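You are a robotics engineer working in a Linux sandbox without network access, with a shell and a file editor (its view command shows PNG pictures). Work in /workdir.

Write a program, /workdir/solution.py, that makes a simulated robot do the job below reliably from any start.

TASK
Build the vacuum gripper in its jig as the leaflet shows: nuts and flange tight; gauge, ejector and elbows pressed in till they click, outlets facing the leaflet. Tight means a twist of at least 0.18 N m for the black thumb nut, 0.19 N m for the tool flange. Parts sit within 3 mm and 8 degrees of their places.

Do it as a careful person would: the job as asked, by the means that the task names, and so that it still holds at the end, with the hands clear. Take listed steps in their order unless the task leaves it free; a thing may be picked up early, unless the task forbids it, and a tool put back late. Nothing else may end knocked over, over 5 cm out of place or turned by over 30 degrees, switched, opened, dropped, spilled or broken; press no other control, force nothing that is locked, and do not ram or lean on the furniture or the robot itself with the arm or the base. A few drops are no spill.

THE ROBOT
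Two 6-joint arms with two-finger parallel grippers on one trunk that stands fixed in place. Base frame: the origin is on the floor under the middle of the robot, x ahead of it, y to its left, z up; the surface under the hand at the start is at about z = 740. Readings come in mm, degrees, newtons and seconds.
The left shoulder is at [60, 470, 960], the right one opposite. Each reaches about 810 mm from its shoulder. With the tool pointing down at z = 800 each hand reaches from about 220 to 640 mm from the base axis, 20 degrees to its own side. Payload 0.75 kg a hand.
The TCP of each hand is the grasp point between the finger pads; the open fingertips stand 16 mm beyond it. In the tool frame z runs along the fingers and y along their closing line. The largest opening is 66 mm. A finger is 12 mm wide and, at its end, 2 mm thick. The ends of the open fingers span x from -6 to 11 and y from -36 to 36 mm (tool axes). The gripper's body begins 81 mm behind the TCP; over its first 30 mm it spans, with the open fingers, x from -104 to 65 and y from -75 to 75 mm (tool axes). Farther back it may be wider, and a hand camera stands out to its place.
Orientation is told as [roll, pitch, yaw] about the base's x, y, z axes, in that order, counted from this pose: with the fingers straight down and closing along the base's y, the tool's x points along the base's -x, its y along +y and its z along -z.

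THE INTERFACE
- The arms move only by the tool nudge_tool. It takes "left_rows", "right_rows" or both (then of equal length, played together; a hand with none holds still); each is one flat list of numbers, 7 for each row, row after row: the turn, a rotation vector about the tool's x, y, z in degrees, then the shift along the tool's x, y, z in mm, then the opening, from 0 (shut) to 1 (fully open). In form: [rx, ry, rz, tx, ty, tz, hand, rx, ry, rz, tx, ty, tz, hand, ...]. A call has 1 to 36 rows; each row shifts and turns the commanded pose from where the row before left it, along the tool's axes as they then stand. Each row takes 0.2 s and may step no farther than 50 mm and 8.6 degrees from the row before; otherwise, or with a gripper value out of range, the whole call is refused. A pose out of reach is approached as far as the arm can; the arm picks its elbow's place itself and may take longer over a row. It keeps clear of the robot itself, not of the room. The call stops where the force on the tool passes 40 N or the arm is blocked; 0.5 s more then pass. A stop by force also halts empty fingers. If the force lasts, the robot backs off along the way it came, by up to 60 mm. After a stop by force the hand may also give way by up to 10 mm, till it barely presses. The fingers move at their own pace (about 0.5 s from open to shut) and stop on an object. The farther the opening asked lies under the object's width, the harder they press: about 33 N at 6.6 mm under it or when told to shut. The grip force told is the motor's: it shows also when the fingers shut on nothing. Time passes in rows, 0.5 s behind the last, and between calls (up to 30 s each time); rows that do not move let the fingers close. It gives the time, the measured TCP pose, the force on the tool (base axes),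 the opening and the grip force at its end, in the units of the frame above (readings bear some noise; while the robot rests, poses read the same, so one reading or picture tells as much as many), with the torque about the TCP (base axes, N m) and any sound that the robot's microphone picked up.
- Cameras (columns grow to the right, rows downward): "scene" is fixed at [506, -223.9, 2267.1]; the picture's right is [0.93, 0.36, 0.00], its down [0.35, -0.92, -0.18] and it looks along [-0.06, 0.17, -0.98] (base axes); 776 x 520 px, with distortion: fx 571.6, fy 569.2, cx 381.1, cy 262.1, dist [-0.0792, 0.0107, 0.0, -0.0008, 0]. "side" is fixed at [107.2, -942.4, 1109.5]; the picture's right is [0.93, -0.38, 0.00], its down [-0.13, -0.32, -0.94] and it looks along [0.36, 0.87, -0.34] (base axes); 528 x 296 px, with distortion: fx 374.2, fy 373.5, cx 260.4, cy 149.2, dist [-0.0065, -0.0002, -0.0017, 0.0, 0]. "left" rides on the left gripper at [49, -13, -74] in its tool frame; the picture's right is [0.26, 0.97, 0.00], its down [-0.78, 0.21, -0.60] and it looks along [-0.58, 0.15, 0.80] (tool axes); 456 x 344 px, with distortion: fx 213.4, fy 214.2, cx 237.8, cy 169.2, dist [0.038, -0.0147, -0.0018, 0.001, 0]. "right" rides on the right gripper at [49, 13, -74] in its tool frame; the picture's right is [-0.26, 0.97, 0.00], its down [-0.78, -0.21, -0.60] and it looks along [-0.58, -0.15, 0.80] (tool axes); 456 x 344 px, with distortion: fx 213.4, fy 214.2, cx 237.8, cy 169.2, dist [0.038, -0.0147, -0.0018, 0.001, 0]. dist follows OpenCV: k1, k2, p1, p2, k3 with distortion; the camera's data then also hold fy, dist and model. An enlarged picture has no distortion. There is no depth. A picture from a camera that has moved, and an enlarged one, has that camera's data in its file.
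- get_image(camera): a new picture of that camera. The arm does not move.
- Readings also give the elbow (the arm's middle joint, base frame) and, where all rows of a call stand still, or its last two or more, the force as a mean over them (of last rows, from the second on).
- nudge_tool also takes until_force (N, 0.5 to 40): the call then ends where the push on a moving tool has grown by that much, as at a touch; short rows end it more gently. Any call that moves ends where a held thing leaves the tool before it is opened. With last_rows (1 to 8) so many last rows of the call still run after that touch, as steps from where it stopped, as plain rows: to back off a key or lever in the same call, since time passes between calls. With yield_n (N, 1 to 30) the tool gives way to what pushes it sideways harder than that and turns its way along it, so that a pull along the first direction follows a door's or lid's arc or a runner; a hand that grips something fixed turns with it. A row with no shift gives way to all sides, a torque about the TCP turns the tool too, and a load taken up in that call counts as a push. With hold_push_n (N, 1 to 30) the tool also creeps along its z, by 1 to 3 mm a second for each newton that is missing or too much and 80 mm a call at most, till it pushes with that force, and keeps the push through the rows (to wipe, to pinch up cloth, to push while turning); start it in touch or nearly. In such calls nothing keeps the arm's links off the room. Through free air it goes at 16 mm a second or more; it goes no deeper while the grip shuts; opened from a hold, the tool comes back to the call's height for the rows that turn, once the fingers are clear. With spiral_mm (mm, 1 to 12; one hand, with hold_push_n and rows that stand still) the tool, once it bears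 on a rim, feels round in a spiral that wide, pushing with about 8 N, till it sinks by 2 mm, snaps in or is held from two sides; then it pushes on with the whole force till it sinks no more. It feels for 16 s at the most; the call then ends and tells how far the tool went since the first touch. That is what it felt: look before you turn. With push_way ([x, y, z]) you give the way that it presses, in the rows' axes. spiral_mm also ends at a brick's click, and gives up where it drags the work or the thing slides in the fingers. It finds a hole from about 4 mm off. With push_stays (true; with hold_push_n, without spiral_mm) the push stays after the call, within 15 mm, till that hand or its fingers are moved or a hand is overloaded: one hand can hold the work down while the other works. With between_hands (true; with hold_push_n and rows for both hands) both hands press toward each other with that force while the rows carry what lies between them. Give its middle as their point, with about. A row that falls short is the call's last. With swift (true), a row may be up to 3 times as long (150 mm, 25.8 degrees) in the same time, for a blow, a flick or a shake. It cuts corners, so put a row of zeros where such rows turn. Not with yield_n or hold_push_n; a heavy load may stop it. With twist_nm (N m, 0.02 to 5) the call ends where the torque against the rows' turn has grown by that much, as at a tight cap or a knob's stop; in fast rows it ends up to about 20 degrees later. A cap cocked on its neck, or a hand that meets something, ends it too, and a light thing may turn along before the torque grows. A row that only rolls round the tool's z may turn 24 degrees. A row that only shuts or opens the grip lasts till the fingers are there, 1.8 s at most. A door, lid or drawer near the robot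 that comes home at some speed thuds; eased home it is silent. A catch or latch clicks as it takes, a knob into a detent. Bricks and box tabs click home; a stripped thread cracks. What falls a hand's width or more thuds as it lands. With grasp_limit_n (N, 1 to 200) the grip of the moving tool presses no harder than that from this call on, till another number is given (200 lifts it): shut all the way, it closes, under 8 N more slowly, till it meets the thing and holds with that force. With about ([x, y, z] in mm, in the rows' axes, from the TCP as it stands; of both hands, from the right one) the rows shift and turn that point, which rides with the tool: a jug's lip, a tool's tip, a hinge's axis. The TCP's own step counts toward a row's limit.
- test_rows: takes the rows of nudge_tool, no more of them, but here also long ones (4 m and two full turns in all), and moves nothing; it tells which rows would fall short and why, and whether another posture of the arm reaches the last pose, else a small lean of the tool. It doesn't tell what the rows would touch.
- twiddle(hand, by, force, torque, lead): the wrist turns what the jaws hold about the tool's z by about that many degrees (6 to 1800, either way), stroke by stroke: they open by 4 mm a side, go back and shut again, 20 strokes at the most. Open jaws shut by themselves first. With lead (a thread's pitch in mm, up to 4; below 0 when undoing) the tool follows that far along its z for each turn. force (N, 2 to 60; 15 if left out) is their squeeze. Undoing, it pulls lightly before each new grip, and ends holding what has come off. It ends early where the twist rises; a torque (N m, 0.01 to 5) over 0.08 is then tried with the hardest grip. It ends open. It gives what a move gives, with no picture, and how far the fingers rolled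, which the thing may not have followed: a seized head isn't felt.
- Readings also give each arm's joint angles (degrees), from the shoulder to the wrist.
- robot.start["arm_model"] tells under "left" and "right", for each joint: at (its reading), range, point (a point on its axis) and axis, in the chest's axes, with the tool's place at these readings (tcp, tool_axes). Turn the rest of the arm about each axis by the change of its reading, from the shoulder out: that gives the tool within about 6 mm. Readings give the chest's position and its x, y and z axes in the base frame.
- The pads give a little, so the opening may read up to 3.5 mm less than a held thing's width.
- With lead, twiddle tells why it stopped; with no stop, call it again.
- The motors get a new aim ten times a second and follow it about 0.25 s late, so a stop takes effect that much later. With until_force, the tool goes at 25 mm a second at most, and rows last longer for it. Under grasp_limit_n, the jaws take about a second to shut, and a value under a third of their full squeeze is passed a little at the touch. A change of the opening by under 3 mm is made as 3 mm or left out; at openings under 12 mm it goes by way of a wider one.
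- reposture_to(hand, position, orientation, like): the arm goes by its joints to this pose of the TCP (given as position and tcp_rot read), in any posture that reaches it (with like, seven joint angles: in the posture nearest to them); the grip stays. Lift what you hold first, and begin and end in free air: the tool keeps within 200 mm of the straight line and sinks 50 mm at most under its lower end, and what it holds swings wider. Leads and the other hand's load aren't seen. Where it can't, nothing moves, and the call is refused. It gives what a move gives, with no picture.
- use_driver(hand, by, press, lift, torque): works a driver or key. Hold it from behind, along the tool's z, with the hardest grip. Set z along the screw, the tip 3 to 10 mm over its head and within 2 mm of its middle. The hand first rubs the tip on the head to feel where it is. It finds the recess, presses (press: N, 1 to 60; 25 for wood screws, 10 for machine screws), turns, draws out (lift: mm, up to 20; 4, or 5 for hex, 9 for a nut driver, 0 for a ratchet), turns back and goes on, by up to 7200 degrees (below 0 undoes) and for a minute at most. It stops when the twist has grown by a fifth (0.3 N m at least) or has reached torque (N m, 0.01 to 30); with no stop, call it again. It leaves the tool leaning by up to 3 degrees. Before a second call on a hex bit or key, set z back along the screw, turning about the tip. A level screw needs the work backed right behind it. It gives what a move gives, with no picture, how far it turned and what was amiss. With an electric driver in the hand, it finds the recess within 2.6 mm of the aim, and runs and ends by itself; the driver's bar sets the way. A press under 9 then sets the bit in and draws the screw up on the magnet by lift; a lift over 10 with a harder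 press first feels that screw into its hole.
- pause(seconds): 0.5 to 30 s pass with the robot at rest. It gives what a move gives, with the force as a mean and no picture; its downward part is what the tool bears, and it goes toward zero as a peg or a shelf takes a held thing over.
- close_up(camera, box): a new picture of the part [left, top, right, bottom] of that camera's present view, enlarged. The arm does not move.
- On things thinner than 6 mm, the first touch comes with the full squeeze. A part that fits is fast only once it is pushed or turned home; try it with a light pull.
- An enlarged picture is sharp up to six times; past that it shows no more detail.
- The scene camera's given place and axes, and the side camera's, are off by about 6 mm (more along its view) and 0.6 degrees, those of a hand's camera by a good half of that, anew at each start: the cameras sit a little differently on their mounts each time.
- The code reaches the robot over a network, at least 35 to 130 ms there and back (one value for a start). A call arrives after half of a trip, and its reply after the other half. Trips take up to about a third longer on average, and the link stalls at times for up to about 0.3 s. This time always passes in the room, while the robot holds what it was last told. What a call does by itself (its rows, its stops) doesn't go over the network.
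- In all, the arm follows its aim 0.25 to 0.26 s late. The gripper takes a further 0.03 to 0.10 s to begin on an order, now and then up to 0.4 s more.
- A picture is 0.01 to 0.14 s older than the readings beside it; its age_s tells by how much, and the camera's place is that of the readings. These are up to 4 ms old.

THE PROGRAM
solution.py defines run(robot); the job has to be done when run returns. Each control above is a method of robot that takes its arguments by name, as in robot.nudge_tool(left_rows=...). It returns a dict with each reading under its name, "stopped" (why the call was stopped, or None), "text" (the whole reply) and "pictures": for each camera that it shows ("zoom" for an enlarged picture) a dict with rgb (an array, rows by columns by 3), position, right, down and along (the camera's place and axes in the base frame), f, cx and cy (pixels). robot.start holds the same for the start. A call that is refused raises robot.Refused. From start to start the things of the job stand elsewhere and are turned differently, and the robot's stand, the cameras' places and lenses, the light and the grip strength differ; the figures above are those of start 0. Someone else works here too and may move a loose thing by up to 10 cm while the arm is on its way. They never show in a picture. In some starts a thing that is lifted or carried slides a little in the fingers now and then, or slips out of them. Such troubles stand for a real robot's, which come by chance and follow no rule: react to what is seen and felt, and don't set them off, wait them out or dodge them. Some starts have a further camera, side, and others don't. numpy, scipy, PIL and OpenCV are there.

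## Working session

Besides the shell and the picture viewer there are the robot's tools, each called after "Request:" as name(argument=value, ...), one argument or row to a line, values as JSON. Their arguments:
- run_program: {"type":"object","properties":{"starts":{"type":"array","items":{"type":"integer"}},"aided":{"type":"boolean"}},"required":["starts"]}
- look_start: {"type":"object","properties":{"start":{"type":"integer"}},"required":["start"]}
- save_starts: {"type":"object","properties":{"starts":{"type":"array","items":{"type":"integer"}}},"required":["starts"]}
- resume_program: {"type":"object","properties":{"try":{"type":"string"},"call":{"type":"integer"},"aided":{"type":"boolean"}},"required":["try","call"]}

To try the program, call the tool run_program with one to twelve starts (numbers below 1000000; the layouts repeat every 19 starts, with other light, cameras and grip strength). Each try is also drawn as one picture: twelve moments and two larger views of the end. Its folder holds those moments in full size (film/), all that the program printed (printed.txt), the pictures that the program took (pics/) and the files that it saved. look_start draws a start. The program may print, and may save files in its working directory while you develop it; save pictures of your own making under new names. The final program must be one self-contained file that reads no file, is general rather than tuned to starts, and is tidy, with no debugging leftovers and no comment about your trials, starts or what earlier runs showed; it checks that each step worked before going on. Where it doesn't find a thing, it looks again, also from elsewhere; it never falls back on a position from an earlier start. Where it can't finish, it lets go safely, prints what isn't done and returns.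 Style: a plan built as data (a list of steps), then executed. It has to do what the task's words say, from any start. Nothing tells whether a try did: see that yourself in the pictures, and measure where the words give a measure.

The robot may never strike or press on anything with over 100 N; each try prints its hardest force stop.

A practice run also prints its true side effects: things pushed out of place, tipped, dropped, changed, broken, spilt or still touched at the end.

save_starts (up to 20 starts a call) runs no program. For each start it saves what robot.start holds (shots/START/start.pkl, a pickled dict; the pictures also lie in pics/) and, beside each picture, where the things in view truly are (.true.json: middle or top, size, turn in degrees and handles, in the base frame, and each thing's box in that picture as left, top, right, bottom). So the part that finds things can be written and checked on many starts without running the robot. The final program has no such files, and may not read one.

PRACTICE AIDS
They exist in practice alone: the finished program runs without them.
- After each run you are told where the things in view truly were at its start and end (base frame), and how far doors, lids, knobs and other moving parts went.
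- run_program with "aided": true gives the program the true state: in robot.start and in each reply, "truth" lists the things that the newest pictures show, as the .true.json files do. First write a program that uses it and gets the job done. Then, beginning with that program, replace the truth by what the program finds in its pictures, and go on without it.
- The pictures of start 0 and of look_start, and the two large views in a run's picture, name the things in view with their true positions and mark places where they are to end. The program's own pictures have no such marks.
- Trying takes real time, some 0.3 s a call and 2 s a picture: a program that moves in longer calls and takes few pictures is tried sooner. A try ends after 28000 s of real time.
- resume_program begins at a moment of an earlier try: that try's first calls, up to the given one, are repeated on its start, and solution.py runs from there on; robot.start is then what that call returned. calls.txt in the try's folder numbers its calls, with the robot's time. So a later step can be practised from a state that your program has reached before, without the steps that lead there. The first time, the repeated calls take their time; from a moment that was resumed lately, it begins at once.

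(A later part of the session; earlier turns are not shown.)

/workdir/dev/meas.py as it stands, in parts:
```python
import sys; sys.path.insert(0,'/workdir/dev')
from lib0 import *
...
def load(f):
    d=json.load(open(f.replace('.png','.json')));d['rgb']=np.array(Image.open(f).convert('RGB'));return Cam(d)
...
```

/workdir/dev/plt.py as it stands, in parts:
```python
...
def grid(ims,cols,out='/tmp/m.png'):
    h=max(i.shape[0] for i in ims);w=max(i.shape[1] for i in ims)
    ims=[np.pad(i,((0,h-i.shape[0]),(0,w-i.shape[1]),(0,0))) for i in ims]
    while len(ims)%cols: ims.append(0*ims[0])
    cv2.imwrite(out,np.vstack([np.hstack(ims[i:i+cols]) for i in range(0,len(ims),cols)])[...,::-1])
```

View /tmp/m.png

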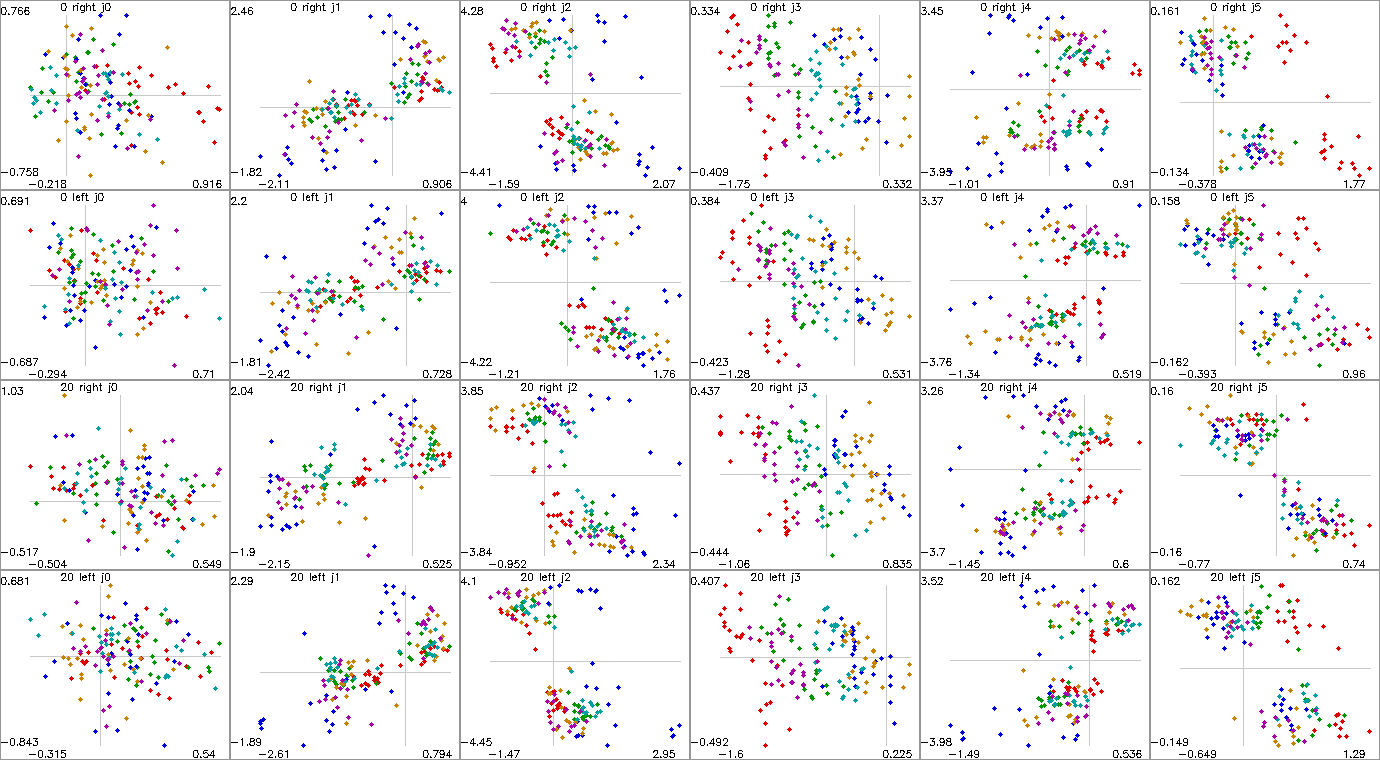

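```bash
cd /workdir
python3 - <<'E'
import pickle,numpy as np
np.set_printoptions(precision=3,suppress=True,linewidth=200)
for st in (0,7):
    s=pickle.load(open(f'shots/{st}/start.pkl','rb'))
    print([k for k in s if not k.startswith(('left','right'))], s['chest position'],s['chest axes'])
    for h in ('left','right'):
        m=s['arm_model'][h]
        if st==0 or h=='left':
            for k,v in m.items(): print(h,k,v)
    print({k:v for k,v in s['pictures']['left'].items() if k!='rgb'})
for st in range(19):
    s=pickle.load(open(f'shots/{st}/start.pkl','rb'))
    print(st,s['chest position'],s['left_position'],s['right_position'],s['left_tcp_rot'],s['right_tcp_rot'],s['pictures']['left']['rgb'].shape,round(s['pictures']['left']['f']),s['pictures']['scene']['rgb'].shape,round(s['pictures']['scene']['f']))
E
```

```text
['stopped', 'text', 't', 'chest position', 'chest axes', 'pictures', 'arm_model'] [0.0, 0.1, 960.0] [[1.0, -0.0002, 0.0], [0.0002, 1.0, 0.0], [0.0, 0.0, 1.0]]
left at [49.99, 6.43, 0.0, 77.03, 0.06, 97.77, 49.73]
left range [[-175.0, 175.0], [-104.0, 70.0], [0.0, 0.0], [2.0, 178.0], [-175.0, 175.0], [-105.0, 126.0], [-175.0, 175.0]]
left point [[60.0, 470.0, -48.0], [60.0, 470.0, 0.0], [60.0, 470.0, 0.0], [119.7, 398.9, 291.4], [247.4, 246.8, 314.2], [311.3, 170.7, 325.6], [309.8, 172.3, 220.9]]
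left axis [[0.0, 0.0, -1.0], [0.7659, 0.643, 0.0], [0.0, 0.0, 0.0], [0.7659, 0.643, 0.0], [-0.6388, 0.7609, -0.1139], [0.766, 0.6429, -0.001], [0.0146, -0.0158, 0.9998]]
left slides [False, False, False, False, False, False, False]
left tcp [308.5, 173.8, 125.9]
left tool_axes [[-0.9999, 0.0036, 0.0138], [0.0039, 0.9999, 0.0158], [-0.0138, 0.0158, -0.9998]]
right at [54.85, 30.21, 0.0, 65.83, 0.08, 85.34, 54.41]
right range [[-175.0, 175.0], [-104.0, 70.0], [0.0, 0.0], [2.0, 178.0], [-175.0, 175.0], [-105.0, 126.0], [-175.0, 175.0]]
right point [[60.0, -470.0, -48.1], [60.0, -470.0, 0.0], [60.0, -470.0, 0.0], [176.5, -304.5, 229.3], [291.0, -141.9, 208.3], [348.3, -60.6, 197.8], [346.7, -62.5, 93.0]]
right axis [[0.0, 0.0, 1.0], [-0.8177, 0.5757, 0.0], [0.0, 0.0, 0.0], [-0.8177, 0.5757, 0.0], [0.5725, 0.8132, -0.1052], [-0.8176, 0.5758, 0.0014], [-0.015, -0.0189, -0.9997]]
right slides [False, False, False, False, False, False, False]
right tcp [345.3, -64.3, -1.9]
right tool_axes [[-0.9999, -0.0067, 0.0144], [-0.0069, 0.9998, -0.0188], [-0.0142, -0.0189, -0.9997]]
{'position': array([ 261.4,  160.1, 1160. ]), 'right': array([-0.25 ,  0.968,  0.019]), 'down': array([0.785, 0.191, 0.59 ]), 'along': array([ 0.567,  0.163, -0.807]), 'f': 213.4, 'cx': 237.8, 'cy': 169.2, 'fy': 214.2, 'dist': array([ 0.038, -0.015, -0.002,  0.001,  0.   ]), 'model': 'radial', 'age_s': 0.037}
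['stopped', 'text', 't', 'chest position', 'chest axes', 'pictures', 'arm_model'] [0.1, -0.0, 960.0] [[1.0, -0.0002, 0.0], [0.0002, 1.0, 0.0], [0.0, 0.0, 1.0]]
left at [49.71, 4.35, 0.0, 79.86, 0.04, 96.93, 49.54]
left range [[-175.0, 175.0], [-104.0, 70.0], [0.0, 0.0], [2.0, 178.0], [-175.0, 175.0], [-105.0, 126.0], [-175.0, 175.0]]
left point [[60.0, 470.0, -48.0], [60.0, 470.0, 0.0], [60.0, 470.0, 0.0], [113.1, 407.3, 294.6], [241.8, 255.6, 314.8], [306.1, 179.7, 324.9], [304.7, 181.2, 220.2]]
left axis [[0.0, 0.0, -1.0], [0.7628, 0.6466, 0.0], [0.0, 0.0, 0.0], [0.7628, 0.6466, 0.0], [-0.6433, 0.7589, -0.1009], [0.7629, 0.6466, -0.0007], [0.0134, -0.0147, 0.9998]]
left slides [False, False, False, False, False, False, False]
left tcp [303.5, 182.6, 125.2]
left tool_axes [[-0.9999, 0.0023, 0.0126], [0.0025, 0.9999, 0.0147], [-0.0126, 0.0147, -0.9998]]
{'position': array([ 255.2,  168.6, 1159. ]), 'right': array([-0.254,  0.967,  0.017]), 'down': array([0.784, 0.196, 0.589]), 'along': array([ 0.567,  0.163, -0.808]), 'f': 213.4, 'cx': 237.8, 'cy': 169.2, 'fy': 214.2, 'dist': array([ 0.038, -0.015, -0.002,  0.001,  0.   ]), 'model': 'radial', 'age_s': 0.017}
0 [0.0, 0.1, 960.0] [308.5, 173.8, 1086.0] [345.3, -64.3, 958.1] [0.9, 0.8, -0.2] [-1.1, 0.8, 0.4] (344, 456, 3) 213 (520, 776, 3) 572
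1 [0.0, 0.0, 960.0] [280.5, 70.3, 1053.4] [324.2, -264.5, 1063.1] [1.1, 0.7, -0.3] [-0.7, 0.8, 0.1] (344, 456, 3) 213 (520, 776, 3) 506
2 [-0.0, 0.0, 959.9] [278.0, 80.2, 1084.3] [328.4, -128.4, 1007.9] [1.2, 0.7, -0.3] [-0.9, 0.8, 0.3] (344, 456, 3) 213 (520, 776, 3) 531
3 [0.1, 0.1, 960.1] [347.0, 233.4, 1008.5] [271.5, -97.5, 1071.3] [0.8, 0.9, -0.2] [-1.0, 0.6, 0.4] (344, 456, 3) 213 (520, 776, 3) 655
4 [-0.0, 0.1, 960.0] [376.3, 255.9, 1037.1] [280.9, -66.6, 1050.9] [0.6, 0.9, -0.1] [-1.0, 0.7, 0.3] (344, 456, 3) 213 (520, 776, 3) 635
5 [-0.0, 0.0, 960.1] [359.8, 350.2, 1086.7] [350.5, -24.5, 988.8] [0.5, 1.0, -0.1] [-1.1, 0.8, 0.4] (344, 456, 3) 213 (520, 776, 3) 501
6 [0.1, 0.1, 960.0] [387.9, 151.5, 959.4] [375.4, -181.1, 994.0] [0.8, 1.0, -0.3] [-0.9, 0.9, 0.3] (344, 456, 3) 213 (520, 776, 3) 626
7 [0.1, -0.0, 960.0] [303.3, 182.6, 1085.2] [335.3, -109.6, 1003.3] [0.8, 0.7, -0.1] [-0.9, 0.8, 0.3] (344, 456, 3) 213 (520, 776, 3) 632
8 [-0.1, 0.0, 959.9] [347.0, 233.0, 1060.2] [344.7, -69.7, 958.8] [0.7, 0.9, -0.3] [-1.0, 0.7, 0.2] (344, 456, 3) 213 (520, 776, 3) 610
9 [-0.0, 0.2, 960.1] [337.7, 102.6, 1010.1] [306.0, -177.1, 1085.9] [1.1, 0.8, -0.2] [-0.9, 0.7, 0.2] (344, 456, 3) 213 (520, 776, 3) 655
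10 [-0.0, 0.0, 960.1] [321.8, 146.7, 1006.7] [379.4, -173.1, 986.8] [1.0, 0.8, -0.2] [-0.9, 0.9, 0.2] (344, 456, 3) 213 (520, 776, 3) 554
11 [0.0, 0.1, 960.0] [332.2, 120.9, 1022.6] [263.7, -119.3, 1067.3] [1.1, 0.9, -0.2] [-1.1, 0.6, 0.2] (344, 456, 3) 213 (520, 776, 3) 462
12 [0.1, -0.0, 960.1] [321.6, 148.3, 1030.0] [323.3, -139.3, 1054.8] [0.9, 0.7, -0.1] [-0.9, 0.7, 0.1] (344, 456, 3) 213 (520, 776, 3) 590
13 [-0.2, 0.1, 959.9] [363.5, 205.8, 1022.8] [328.5, -130.4, 1046.0] [0.8, 1.0, -0.2] [-0.9, 0.8, 0.3] (344, 456, 3) 213 (520, 776, 3) 464
14 [-0.0, -0.1, 960.0] [325.4, 138.8, 1039.1] [317.3, -155.2, 1047.7] [1.0, 0.8, -0.2] [-0.9, 0.6, 0.3] (344, 456, 3) 213 (520, 776, 3) 655
15 [-0.1, -0.1, 959.9] [379.9, 173.7, 994.9] [336.2, -106.0, 1044.1] [0.9, 0.9, -0.2] [-0.9, 0.7, 0.2] (344, 456, 3) 213 (520, 776, 3) 512
16 [0.1, 0.0, 960.0] [340.1, 243.3, 1072.0] [282.8, -55.1, 1039.1] [0.6, 0.9, -0.2] [-1.1, 0.6, 0.4] (344, 456, 3) 213 (520, 776, 3) 655
17 [0.0, 0.1, 959.8] [282.2, 62.6, 1045.9] [396.1, -256.7, 1004.5] [1.1, 0.6, -0.2] [-0.6, 1.1, 0.2] (344, 456, 3) 213 (520, 776, 3) 655
18 [0.1, -0.1, 959.8] [326.2, 138.2, 1027.2] [306.2, -177.0, 1087.7] [1.0, 0.7, -0.1] [-0.9, 0.7, 0.3] (344, 456, 3) 213 (520, 776, 3) 655
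```

```bash
cd /workdir
python3 - <<'E'
import sys; sys.path.insert(0,'dev')
import cv2,numpy as np
from plt import grid
ims=[]
for i in range(19):
    im=cv2.imread(f'/tmp/mos{i}.png')[...,::-1];ims.append(cv2.resize(im,None,fx=.26,fy=.26,interpolation=cv2.INTER_AREA))
print(im.shape);grid(ims,4)
E
cat dev/mos.py; head -c 900 shots/8/pics/000_scene.true.json
```

```text
(650, 1440, 3)
from meas import *
import glob
def tiles(s):
    f=glob.glob('/workdir/runs/00[67]_start%d/log.pkl'%s)[0]
    return [Cam(e[2]) for e in pickle.load(open(f,'rb')) if e[0]=='zoom']
def mosaic(cs,z=750):
    xs=np.arange(800,150,-1.);ys=np.arange(720,-720,-1.)
    P=np.stack([np.repeat(xs[:,None],len(ys),1),np.repeat(ys[None],len(xs),0),np.full((len(xs),len(ys)),z)],-1)
    acc=np.zeros(P.shape);W=np.zeros(P.shape[:2])+1e-9
    for c in cs:
        Q=(P-c.p)@c.R;u=(c.K[0,0]*Q[...,0]/Q[...,2]+c.K[0,2]).astype(np.float32);v=(c.K[1,1]*Q[...,1]/Q[...,2]+c.K[1,2]).astype(np.float32)
        h,w=c.rgb.shape[:2];wt=np.clip(np.minimum(np.minimum(u,w-1-u),np.minimum(v,h-1-v)),0,None)
        acc+=cv2.remap(cv2.GaussianBlur(c.rgb,(0,0),.7),u,v,cv2.INTER_LINEAR)*wt[...,None];W+=wt
    return (acc/W[...,None]).astype(np.uint8)
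if __name__=='__main__':
    sys.path.insert(0,'/workdir');from mont import mont
    ims=[mosaic(tiles(s)) for s in range(19,38)]
    for i,im in enumerate(ims):
        cv2.imwrite('/tmp/mos%d.png'%i,im[...,::-1])
        cv2.putText(im,str(i),(10,50),0,1.5,(255,0,0),3)
        for sy in (470,-470): cv2.circle(im,(720-sy,800-60),600,(255,0,0),2)
    mont(ims[:10],'/tmp/m.png',2,.5);mont(ims[10:],'/tmp/m2.png',2,.5)
{"time_s": 0.0, "things": [{"name": "suction plunger", "centre": [282.0, 585.0, 788.0], "size": [44.0, 44.0, 97.0], "yaw": -165.0, "tilt": 0, "foot_top_z": [740.0, 837.0], "box": [134, 306, 159, 318]}, {"name": "blue spring", "centre": [586.0, 152.0, 756.0], "size": [21.0, 21.0, 32.0], "yaw": -127.0, "tilt": 0, "foot_top_z": [740.0, 772.0], "box": [354, 164, 364, 177]}, {"name": "suction plunger", "centre": [627.0, 436.0, 788.0], "size": [44.0, 44.0, 97.0], "yaw": 130.0, "tilt": 0, "foot_top_z": [740.0, 837.0], "box": [211, 142, 240, 173]}, {"name": "blue spring", "centre": [330.0, 398.0, 756.0], "size": [21.0, 21.0, 32.0], "yaw": -145.0, "tilt": 0, "foot_top_z": [740.0, 772.0], "box": [237, 285, 250, 298]}, {"name": "suction plunger", "centre": [523.0, 120.0, 788.0], "size": [44.0, 44.0, 97.0], "yaw": 64.0, "tilt": 0, "foot_top_z": [740.0, 837.0], "box": [364, 179, 389, 208]}, {"name": 
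```

View /tmp/m.png

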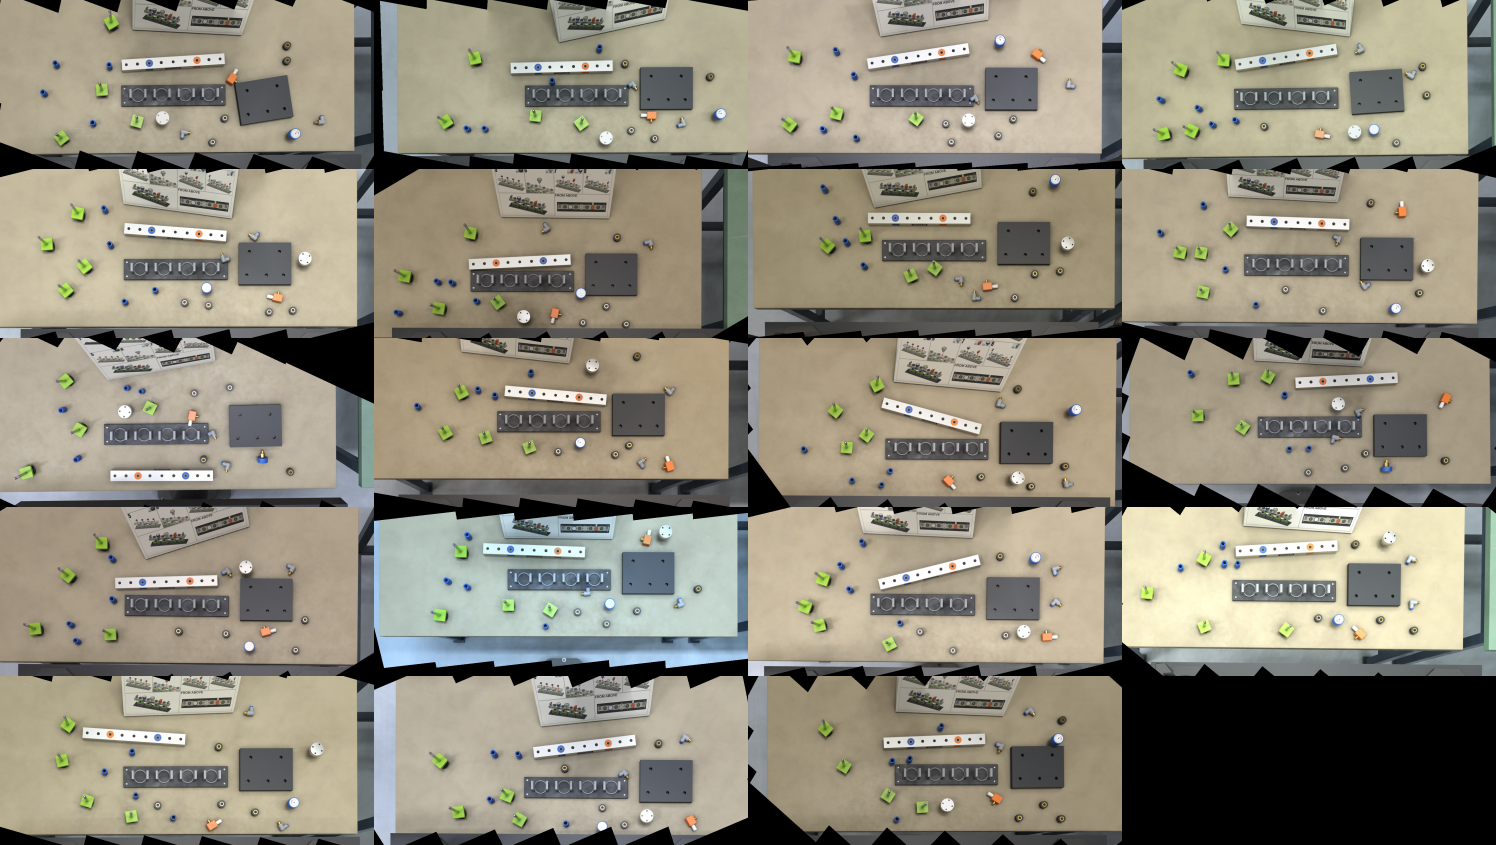

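```bash
mkdir -p /workdir/src; cd /workdir; cat > src/a_frames.py <<'E'
"""Builds the vacuum gripper of the leaflet in its jig.

The scene camera maps the bench. Each arm is then calibrated against the jig with its hand
camera, and every part is measured again before it is gripped, in the fingers and in its place.
Lengths are in mm and angles in degrees. The world frame is the base frame raised to the bench top.
"""
import itertools
from dataclasses import dataclass, field
from functools import lru_cache

import cv2
import numpy as np
from scipy.optimize import least_squares
from scipy.spatial import ConvexHull
from scipy.spatial.transform import Rotation

BENCH = np.array([0.0, 0.0, 740.0])
UP = np.array([0.0, 0.0, 1.0])


class Trouble(Exception):
    """A step did not go as planned and may be tried again."""


# ---------------------------------------------------------------------------- poses

def pose(rotation=np.eye(3), position=(0, 0, 0)):
    T = np.eye(4)
    T[:3, :3], T[:3, 3] = rotation, position
    return T


def shift(x=0.0, y=0.0, z=0.0):
    return pose(position=(x, y, z))


def turn(axis, degrees):
    """The turn about one axis; an array of angles gives a stack of poses."""
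    angle = np.radians(degrees)
    i, j = {'x': (1, 2), 'y': (2, 0), 'z': (0, 1)}[axis]
    T = np.tile(np.eye(4), np.shape(angle) + (1, 1))
    T[..., i, i] = T[..., j, j] = np.cos(angle)
    T[..., j, i], T[..., i, j] = np.sin(angle), -np.sin(angle)
    return T


inverse = np.linalg.inv


def carry(T, points):
    return np.asarray(points, float) @ T[:3, :3].T + T[:3, 3]


def from_twist(twist):
    """The pose for a shift and a rotation vector."""
    return pose(cv2.Rodrigues(np.radians(twist[3:]))[0], twist[:3])


def to_twist(T):
    return np.r_[T[:3, 3], Rotation.from_matrix(T[:3, :3]).as_rotvec(degrees=True)]


def between(A, B, share):
    return A @ from_twist(share * to_twist(inverse(A) @ B))


def heading(vector):
    return np.degrees(np.arctan2(vector[1], vector[0]))


def wrap(degrees, period=360.0):
    return (degrees + period / 2) % period - period / 2


def tilt(T):
    return np.degrees(np.arccos(np.clip(T[2, 2], -1, 1)))


def norm(vectors):
    return np.linalg.norm(vectors, axis=-1)


def unit(vectors):
    return vectors / (norm(vectors)[..., None] + 1e-9)


DOWN = turn('y', 180)

E
cat > src/c_vision.py <<'E'
# ---------------------------------------------------------------------------- pictures

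def tone(rgb):
    """Brightness and two colour differences."""
    mix = np.array([[1 / 3, 1.2, -0.6], [1 / 3, -1.2, -0.6], [1 / 3, 0.0, 1.2]], np.float32)
    return np.asarray(rgb, np.float32) @ mix


class View:
    """A picture and the camera that took it."""

    def __init__(self, rgb, T, focal, centre, distortion=(0, 0, 0, 0, 0)):
        self.rgb, self.T = rgb, T
        self.focal, self.centre = np.array(focal, float), np.array(centre, float)
        self.distortion = np.array(distortion, float)
        self.size = np.array(rgb.shape[1::-1])
        self.tones = None

    @classmethod
    def of(cls, picture):
        axes = np.array([picture['right'], picture['down'], picture['along']], float).T
        T = pose(Rotation.from_matrix(axes).as_matrix(), picture['position'] - BENCH)
        return cls(picture['rgb'], T, (picture['f'], picture.get('fy', picture['f'])),
                   (picture['cx'], picture['cy']), picture.get('dist', np.zeros(5)))

    @property
    def eye(self):
        return self.T[:3, 3]

    def project(self, points):
        local = (np.asarray(points, float) - self.eye) @ self.T[:3, :3]
        x, y = (local[..., i] / np.maximum(local[..., 2], 1.0) for i in (0, 1))
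        k1, k2, p1, p2, k3 = self.distortion
        r = np.minimum(x * x + y * y, 2.5)
        gain = 1 + r * (k1 + r * (k2 + r * k3))
        bent = np.stack([x * gain + 2 * p1 * x * y + p2 * (r + 2 * x * x),
                         y * gain + 2 * p2 * x * y + p1 * (r + 2 * y * y)], -1)
        return bent * self.focal + self.centre

    def rays(self, pixels):
        flat = (np.asarray(pixels, float).reshape(-1, 2) - self.centre) / self.focal
        if self.distortion.any() and len(flat):
            flat = cv2.undistortPoints(flat[:, None], np.eye(3), self.distortion)[:, 0]
        return unit(np.c_[flat, np.ones(len(flat))] @ self.T[:3, :3].T)

    def on_plane(self, pixels, height=0.0):
        rays = self.rays(pixels)
        return self.eye + rays * (height - self.eye[2]) / np.minimum(rays[:, 2:], -1e-3)

    def scale(self, point):
        """Pixels for each mm at that point."""
        return self.focal[0] / max((point - self.eye) @ self.T[:3, 2], 20.0)

    def holds(self, pixels, margin=3):
        return ((pixels > margin) & (pixels < self.size - 1 - margin)).all(-1)

    def balance(self, bench_colour):
        """Scales the colours so that the bench top gets its reference colour."""
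        rgb = self.rgb * (np.array(BEIGE) / np.maximum(bench_colour, 20)).astype(np.float32)
        self.tones = cv2.GaussianBlur(tone(rgb), (0, 0), 0.7)
        self.ceiling = 255 * np.array(BEIGE) / np.maximum(bench_colour, 20)

    def expect(self, colours):
        """The tones that these colours take in this picture."""
        return tone(np.minimum(colours, self.ceiling))

    def sample(self, pixels, image=None):
        grid = np.asarray(pixels, np.float32).reshape(len(pixels), -1, 2)
        image = self.tones if image is None else image
        values = cv2.remap(image, grid[..., 0], grid[..., 1], cv2.INTER_LINEAR, borderMode=cv2.BORDER_REPLICATE)
        return values.reshape(pixels.shape[:-1] + (3,))


def cast(eye, rays, things):
    """For each ray: how far it goes, the colour it meets and the index of that thing (-1: the bench)."""
    depth = np.where(rays[:, 2] < -1e-3, -eye[2] / np.minimum(rays[:, 2], -1e-3), 1e6)
    colour = np.tile(np.array(BEIGE, float), (len(rays), 1))
    owner = np.full(len(rays), -1)
    for index, thing in enumerate(things):
        origin, ways = carry(inverse(thing.T), eye), rays @ thing.T[:3, :3]
        offsets = thing.shape.centres - origin
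        near = (ways @ offsets.T > 0) & ((offsets ** 2).sum(1) - (ways @ offsets.T) ** 2 < thing.shape.radii ** 2)
        for k in np.flatnonzero(near.any(0)):
            solid, chosen = thing.shape.solids[k], np.flatnonzero(near[:, k])
            slope = ways[chosen] @ solid.normals.T
            reach = (solid.offsets - solid.normals @ origin) / np.where(abs(slope) < 1e-9, 1e-9, slope)
            entries = np.where(slope < 0, reach, -np.inf)
            entry = entries.max(1)
            hit = (entry > 0) & (entry < np.where(slope >= 0, reach, np.inf).min(1)) & (entry < depth[chosen])
            upward = solid.normals[entries[hit].argmax(1)] @ thing.T[2, :3]
            chosen = chosen[hit]
            depth[chosen], owner[chosen] = entry[hit], index
            colour[chosen] = solid.colour * (0.72 + 0.28 * upward[:, None])
    return depth, colour, owner


@dataclass
class Outline:
    """Points on the visible edges of a thing (in its frame), with their normals and contrasts in a picture."""
    points: np.ndarray
    pixels: np.ndarray
    normals: np.ndarray
    contrasts: np.ndarray


def outline(view, thing, others, most=400):
    shape = thing.shape
    eye = carry(inverse(thing.T), view.eye)
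    facing = ((eye - shape.edge_ends[:, :1]) * shape.edge_normals).sum(-1) > 0
    ends = shape.edge_ends[(facing[:, 0] != facing[:, 1]) | (facing.all(1) & shape.edge_sharp)]
    tips = view.project(carry(thing.T, ends))
    lengths = norm(ends[:, 1] - ends[:, 0]) * (view.holds(tips, -view.size[0]).any(1))
    total = np.r_[0, np.cumsum(lengths)]
    count = int(np.clip(total[-1] * view.scale(thing.T[:3, 3]) / 2.5, 20, most))
    along = (np.arange(count) + 0.5) / count * total[-1]
    which = np.clip(np.searchsorted(total, along) - 1, 0, len(ends) - 1)
    ways = unit(ends[which, 1] - ends[which, 0])
    points = ends[which, 0] + ways * (along - total[which])[:, None]
    placed = carry(thing.T, points)
    pixels = view.project(placed)
    normals = unit(view.project(carry(thing.T, points + 0.05 * ways)) - pixels)[:, ::-1] * [1, -1]
    keep = view.holds(pixels)
    points, placed, pixels, normals = points[keep], placed[keep], pixels[keep], normals[keep]
    sides = np.r_[pixels + 1.2 * normals, pixels - 1.2 * normals, pixels]
    depth, colour, _ = cast(view.eye, view.rays(sides), [thing, *others])
    ahead, behind, _ = np.split(view.expect(colour), 3)
    beside, _, middle = np.split(depth - np.tile(norm(placed - view.eye), 3), 3)
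    leeway = 3 + 4 / view.scale(thing.T[:3, 3])
    keep = (middle > -0.8) & (np.minimum(beside, _) > -leeway) & (norm(ahead - behind) > 22)
    return Outline(points[keep], pixels[keep], normals[keep], (ahead - behind)[keep])


def match_edges(view, line, reach):
    """Searches along each normal for the expected contrast; gives the offsets and which were found."""
    spacing = max(0.5, reach / 10)
    steps = np.arange(-np.ceil(reach / spacing) - 2, np.ceil(reach / spacing) + 3) * spacing
    strip = view.sample(line.pixels[:, None] + steps[:, None] * line.normals[:, None])
    rise = (strip[:, 2:] - strip[:, :-2]) / (2 * spacing)
    slope = (rise * unit(line.contrasts)[:, None]).sum(-1)
    before, here, after = slope[:, :-2], slope[:, 1:-1], slope[:, 2:]
    steps, enough = steps[2:-2], 1.5 + 0.03 * norm(line.contrasts)[:, None]
    peaks = (here >= before) & (here > after) & (here > enough) & (here > 0.4 * norm(rise[:, 1:-1]))
    merit = peaks * np.minimum(here, 5 * enough) * np.exp(-(steps / reach) ** 2)
    pick = np.arange(len(merit)), merit.argmax(1)
    bend = np.minimum(before[pick] - 2 * here[pick] + after[pick], -1e-6)
    offsets = steps[pick[1]] + spacing * np.clip(0.5 * (before[pick] - after[pick]) / bend, -1, 1)
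    return offsets, merit[pick] > 0


def slide_outline(view, line, reach):
    """The shift in the picture, up to reach pixels, that lays an outline best on the picture's edges."""
    spacing = max(1.0, reach / 16)
    blurred = cv2.GaussianBlur(view.tones, (0, 0), 0.7 * spacing)
    steps = np.arange(-reach, reach + 0.1, spacing)
    shifts = np.stack(np.meshgrid(steps, steps), -1).reshape(-1, 2)
    few = slice(None, None, len(line.pixels) // 150 + 1)
    spots, across = line.pixels[few, None] + shifts, spacing * line.normals[few, None]
    rise = view.sample(spots + across, blurred) - view.sample(spots - across, blurred)
    agree = (rise * unit(line.contrasts[few])[:, None]).sum(-1) / (norm(rise) + 12)
    merit = (agree * view.holds(spots)).mean(0) * (1 - 0.08 * (norm(shifts) / reach) ** 2)
    return shifts[merit.argmax()], merit.max()


@dataclass
class Fit:
    """A measured pose, the share of the outline that was found and the information about its twist."""
    T: np.ndarray
    share: float = 0.0
    count: int = 0
    information: np.ndarray = None


def track(views, thing, others, spread, frame=None, search=0.0, reach=2.5):
    """Fits the pose of a thing to its edges in the pictures.

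    spread tells how far it may be off, as a twist in frame (at its middle, with the world's axes,
    unless given). search is how far to look for it first, reach how far to look for each edge.
    """
    frame = shift(*thing.middle) if frame is None else frame
    spread, local = np.array(spread, float), inverse(frame) @ thing.T
    placed = lambda twist: frame @ from_twist(twist) @ local
    twist, fit = np.zeros(6), Fit(thing.T)
    for stage in ([search] if search else []) + [reach, 0.6 * reach, 0.4 * reach, 0.0, 0.0]:
        rough = bool(search) and stage == search
        search, moved, data, count = 0.0, thing.at(placed(twist)), [], 0
        for view in views:
            line = outline(view, moved, others)
            if len(line.points) < 8:
                continue
            window = max(stage * view.scale(moved.middle), 2.0)
            if rough:
                offsets = line.normals @ slide_outline(view, line, window)[0]
                found, window = np.ones(len(offsets), bool), 4.0
            else:
                offsets, found = match_edges(view, line, window)
            count += len(found)
            data.append((view, line.points[found], line.normals[found],
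                         (line.pixels * line.normals).sum(1)[found] + offsets[found], np.full(found.sum(), window)))
        if sum(len(item[1]) for item in data) < 8:
            return Fit(thing.T)
        windows = np.concatenate([item[4] for item in data])

        def misfit(twist):
            T = placed(twist)
            return np.concatenate([(view.project(carry(T, points)) * normals).sum(1) - aims
                                   for view, points, normals, aims, _ in data])

        errors = misfit(twist)
        slopes = np.stack([misfit(twist + 0.01 * e) - errors for e in np.eye(6)], 1) / 0.01
        step = np.zeros(6)
        for width in (1.0, 0.5, 0.3, 0.25):
            weights = 1 / (1 + ((errors + slopes @ step) / (width * windows)) ** 2) / (0.25 * windows) ** 2
            weights *= min(1.0, 40 / len(weights))
            information = slopes.T @ (slopes * weights[:, None])
            step = -np.linalg.solve(information + np.diag(spread ** -2), slopes.T @ (weights * errors) + twist / spread ** 2)
        twist = twist + step
        fit = Fit(placed(twist), (abs(errors + slopes @ step) < 1.2).sum() / count, count, information)
    return fit

E
cat > src/b_shapes.py <<'E'
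# ---------------------------------------------------------------------------- shapes

BEIGE = (180, 168, 146)
BLACK, DARK, GREY, LIGHT, WHITE = (35, 35, 35), (80, 80, 83), (150, 152, 156), (220, 220, 218), (240, 242, 248)
GREEN, BLUE, ORANGE, BRASS = (150, 200, 70), (55, 95, 190), (245, 135, 70), (205, 160, 75)


class Solid:
    """A convex body of one colour."""

    def __init__(self, corners, colour):
        self.corners, self.colour = np.array(corners, float), np.array(colour, float)
        hull = ConvexHull(self.corners)
        planes = np.unique(hull.equations.round(5) + 0.0, axis=0)
        self.normals, self.offsets = planes[:, :3], -planes[:, 3]
        self.edge_ends, self.edge_normals = [], []
        for face, neighbours in enumerate(hull.neighbors):
            for k, other in enumerate(neighbours):
                normals = hull.equations[[face, other], :3]
                if other > face and normals[0] @ normals[1] < 0.9999:
                    self.edge_ends.append(self.corners[np.delete(hull.simplices[face], k)])
                    self.edge_normals.append(normals)

    def moved(self, T):
        return Solid(carry(T, self.corners), self.colour)


def box(xs, ys, zs, colour):
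    return Solid(list(itertools.product(xs, ys, zs)), colour)


def drum(diameter, zs, colour, at=(0, 0), top=None, sides=24):
    """An upright cylinder, or a cone if it has another diameter at the top."""
    angles = np.arange(sides) * 2 * np.pi / sides
    ring = np.c_[np.cos(angles), np.sin(angles)] / (1 + np.cos(np.pi / sides))
    ends = zip((diameter, top or diameter), zs)
    return Solid(np.vstack([np.c_[ring * size + at, np.full(sides, z)] for size, z in ends]), colour)


def spot(diameter, z, colour, at=(0, 0)):
    """A hole or a round mark on a level face."""
    return drum(diameter, (z - 0.05, z + 0.05), colour, at)


class Shape:
    """A rigid group of solids."""

    def __init__(self, *solids):
        self.solids = solids
        self.centres = np.array([s.corners.mean(0) for s in solids])
        self.radii = np.array([norm(s.corners - c).max() for s, c in zip(solids, self.centres)])
        self.corners = np.vstack([s.corners for s in solids])
        self.middle = (self.corners.min(0) + self.corners.max(0)) / 2
        self.radius = norm(self.corners - self.middle).max()
        self.edge_ends = np.vstack([s.edge_ends for s in solids])
        self.edge_normals = np.vstack([s.edge_normals for s in solids])
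        self.edge_sharp = self.edge_normals.prod(1).sum(1) < 0.8


@dataclass(eq=False)
class Thing:
    kind: str
    shape: Shape
    T: np.ndarray

    @property
    def middle(self):
        return carry(self.T, self.shape.middle)

    def at(self, T):
        return Thing(self.kind, self.shape, T)


NESTS = (135, 45, -45, -135)


def jig_shape():
    solids = [box((-40, 40), (-198, 198), (0, 8), DARK)]
    solids += [spot(9, 8.6, LIGHT, at) for at in itertools.product((-27, 27), (-186, 186))]
    for y in NESTS:
        solids += [drum(50.2, (8, 13.4), GREY, (0, y)), spot(43, 13.4, DARK, (0, y))]
        profile = ((22.5, 8), (31.5, 8), (31.5, 35), (25.5, 35), (22.5, 32))
        solids += [Solid([(x, y + side * u, z) for x in (-15.6, 15.6) for u, z in profile], GREY) for side in (-1, 1)]
    return Shape(*solids)


def bar_shape():
    solids = [box((-20, 20), (-195, 195), (0, 20), LIGHT), spot(24, 20, (110, 140, 215), (0, 90)), spot(24, 20, (250, 165, 110), (0, -90))]
    solids += [spot(11 if y in NESTS else 10.3, 20.05, BLACK, (0, y)) for y in (*NESTS, 177, 90, 0, -90, -177)]
    return Shape(*solids)


ALONG_X = turn('y', 90)
SHAPES = {
    'jig': jig_shape(),
    'bar': bar_shape(),
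    'holder': Shape(box((-80, 80), (-100, 100), (0, 16), DARK)),
    'plunger': Shape(drum(40, (0, 8), BLACK, top=24), drum(22, (8, 20), BLACK), box((-22, 22), (-22, 22), (20, 28), GREEN),
                     drum(10, (28, 92), GREY), drum(10, (92, 97), GREY, top=4)),
    'spring': Shape(drum(21, (0, 32), BLUE)),
    'nut': Shape(drum(27.5, (0, 14), BLACK), spot(16, 14, BRASS), spot(10, 14.05, BLACK)),
    'flange': Shape(drum(10, (0, 12), GREY), drum(26, (12, 40), LIGHT), drum(50, (40, 52), LIGHT)),
    'gauge': Shape(drum(10, (0, 12), BRASS), drum(17, (12, 26), BRASS), drum(40, (26, 46), BLUE), spot(35, 46, WHITE)),
    'ejector': Shape(drum(10, (0, 12), BRASS), box((-18, 18), (-10, 10), (12, 40), ORANGE),
                     drum(16, (18, 40), WHITE).moved(shift(z=26) @ ALONG_X)),
    'elbow': Shape(drum(10, (0, 12), BRASS), drum(18, (12, 34), GREY), drum(15, (0, 22), GREY).moved(shift(z=26) @ ALONG_X),
                   drum(14, (22, 26), BLUE).moved(shift(z=26) @ ALONG_X)),
}

E
cat > dev/dv.py <<'E'
import sys, glob, pickle, time
sys.path.insert(0,'/workdir/dev')
for _f in sorted(glob.glob('/workdir/src/*.py')): exec(compile(open(_f).read(),_f,'exec'))
from plt import grid, panel
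np.set_printoptions(precision=2,suppress=True,linewidth=200)
def show(view,things,others=(),k=1.,crop=None,dots=True):
    im=view.rgb
    x0=y0=0
    if crop is not None:
        c=view.project(crop[0]);r=crop[1]*view.scale(np.array(crop[0]));x0,y0=c-r;k=crop[2]/(2*r)
        im=cv2.warpAffine(im,np.array([[k,0,(.5-x0)*k-.5],[0,k,(.5-y0)*k-.5]]),(crop[2],crop[2]),flags=cv2.INTER_CUBIC)
    else: im=cv2.resize(im,None,fx=k,fy=k,interpolation=cv2.INTER_CUBIC if k>=1 else cv2.INTER_AREA)
    im=np.ascontiguousarray(im)
    for t in things:
        line=outline(view,t,[o for o in list(things)+list(others) if o is not t])
        if not len(line.points): continue
        off,ok=match_edges(view,line,2.)
        for (u,v),g in zip(line.pixels,ok&(abs(off)<1.2)):
            cv2.circle(im,(int(round(((u-x0+.5)*k-.5)*4)),int(round(((v-y0+.5)*k-.5)*4))),3,(0,255,0) if g else (255,0,0),-1,cv2.LINE_AA,2)
    return im
def label(im,t):
    im=np.ascontiguousarray(im);cv2.putText(im,t,(3,13),0,.42,(0,0,0),3);cv2.putText(im,t,(3,13),0,.42,(255,255,0),1);return im
E
python3 - <<'E'
import sys; sys.path.insert(0,'/workdir/dev')
from dv import *
L=pickle.load(open('/workdir/runs/005_start0/log.pkl','rb'))
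print([(e[0],e[1]) for e in L if e[0]!='go'])
E
```

```text
[('pic', 'left'), ('zoom', 'left'), ('pic', 'left'), ('zoom', 'left'), ('zoom', 'left'), ('pic', 'left'), ('zoom', 'left'), ('pic', 'left'), ('zoom', 'left'), ('pic', 'right'), ('zoom', 'right'), ('pic', 'right'), ('zoom', 'right'), ('pic', 'right'), ('zoom', 'right'), ('pic', 'right'), ('zoom', 'right'), ('pic', 'right'), ('zoom', 'right'), ('pic', 'right'), ('pic', 'right'), ('pic', 'right'), ('pic', 'right'), ('pic', 'right'), ('pic', 'right'), ('pic', 'right'), ('pic', 'right'), ('pic', 'right'), ('pic', 'right'), ('pic', 'right'), ('pic', 'right'), ('pic', 'right'), ('pic', 'right'), ('pic', 'right'), ('pic', 'right'), ('pic', 'right'), ('pic', 'right'), ('pic', 'right'), ('pic', 'right'), ('pic', 'right'), ('pic', 'right'), ('pic', 'right'), ('pic', 'right'), ('pic', 'right'), ('pic', 'right'), ('pic', 'right'), ('pic', 'right'), ('pic', 'right'), ('pic', 'right'), ('pic', 'left'), ('pic', 'left'), ('pic', 'left'), ('pic', 'left'), ('pic', 'left'), ('pic', 'left'), ('pic', 'left'), ('pic', 'left'), ('pic', 'left'), ('pic', 'left'), ('pic', 'left'), ('pic', 'left'), ('pic', 'left'), ('pic', 'left'), ('pic', 'left'), ('pic', 'left'), ('pic', 'left'), ('pic', 'left'), ('pic', 'left'), ('pic', 'left'), ('pic', 'left'), ('pic', 'left'), ('pic', 'left'), ('pic', 'left'), ('pic', 'left'), ('pic', 'left'), ('pic', 'left'), ('pic', 'left'), ('pic', 'left'), ('pic', 'left')]
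```

```bash
cd /workdir; python3 - <<'E'
import sys; sys.path.insert(0,'/workdir/dev')
from dv import *
s=pickle.load(open('shots/0/start.pkl','rb'))
a=View.of(s['pictures']['scene']);b=View.of(s['pictures']['side'])
def crop(v,P,r,n=640):
    c=v.project(np.array(P,float));R=r*v.scale(np.array(P,float));k=n/(2*R);x0,y0=c-R
    im=cv2.warpAffine(v.rgb,np.array([[k,0,(.5-x0)*k-.5],[0,k,(.5-y0)*k-.5]]),(n,n),flags=cv2.INTER_CUBIC);print(x0,y0,k);return im
grid([crop(a,[720,50,80],330),crop(b,[720,50,80],330)],2)
E
```

```text
368.1812799025763 164.77143576957167 2.469542037637192
216.46669177583755 5.553622551733781 3.057820765468199
```

View /tmp/m.png

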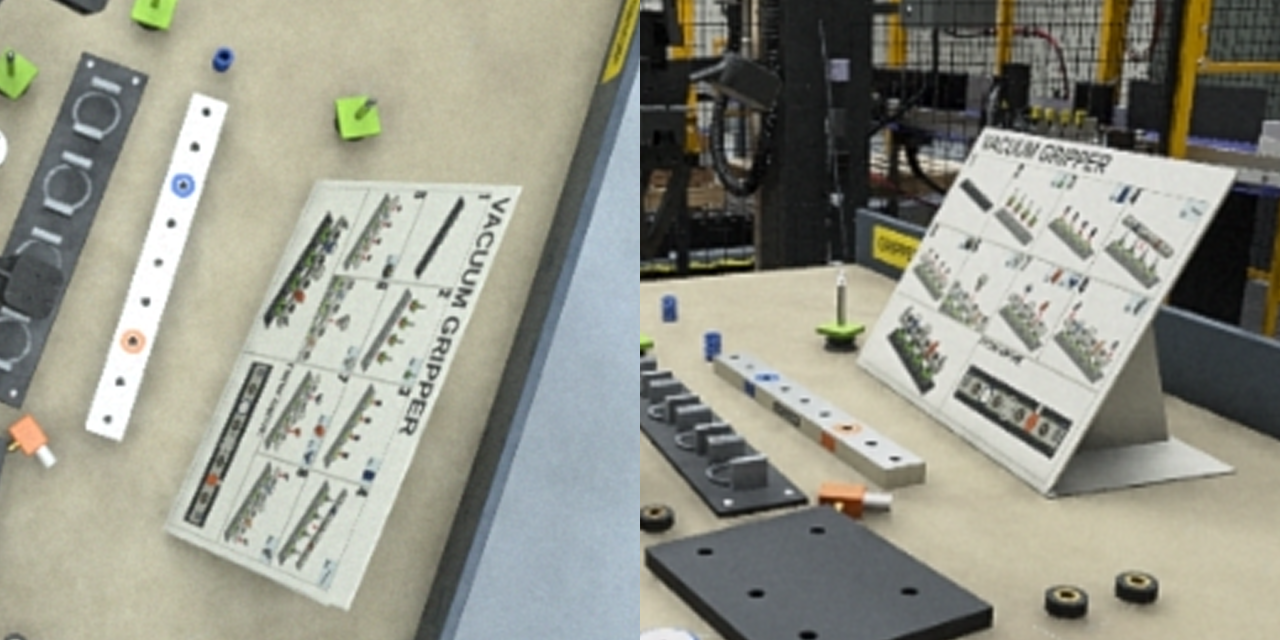

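```bash
cd /workdir; python3 - <<'E'
import sys; sys.path.insert(0,'/workdir/dev')
from dv import *
s=pickle.load(open('shots/0/start.pkl','rb'))
a=View.of(s['pictures']['scene']);b=View.of(s['pictures']['side'])
A=lambda u,v:np.array([368.18+u/2.4695,164.77+v/2.4695]);B=lambda u,v:np.array([216.47+(u-640)/3.0578,5.55+v/3.0578])
def tri(p,q):
    r=least_squares(lambda X:np.r_[a.project(X)-p,b.project(X)-q],[700,0,50.]);return r.x,abs(r.fun).max()
P=[tri(A(316,181),B(858,364)),tri(A(166,533),B(1047,494)),tri(A(522,186),B(986,128)),tri(A(349,609),B(1236,168))]
for p in P: print(p)
P=np.array([p[0] for p in P]);print(norm(P[0]-P[1]),norm(P[2]-P[3]),P[2]-P[0],P[3]-P[1])
print(b.on_plane(B(1235,470),P[1,2]))
E
```

```text
(array([679.82, 211.73,  -6.29]), np.float64(1.3047012709835144))
(array([ 653.91, -210.28,   -2.93]), np.float64(0.09102439440511034))
(array([831.07, 203.14, 256.38]), np.float64(0.7848813022928312))
(array([ 802.8 , -217.58,  259.23]), np.float64(0.06130130572626058))
422.8139871921335 421.6803712850782 [151.25  -8.58 262.67] [148.88  -7.3  262.16]
[[ 839.26 -227.6    -2.93]]
```

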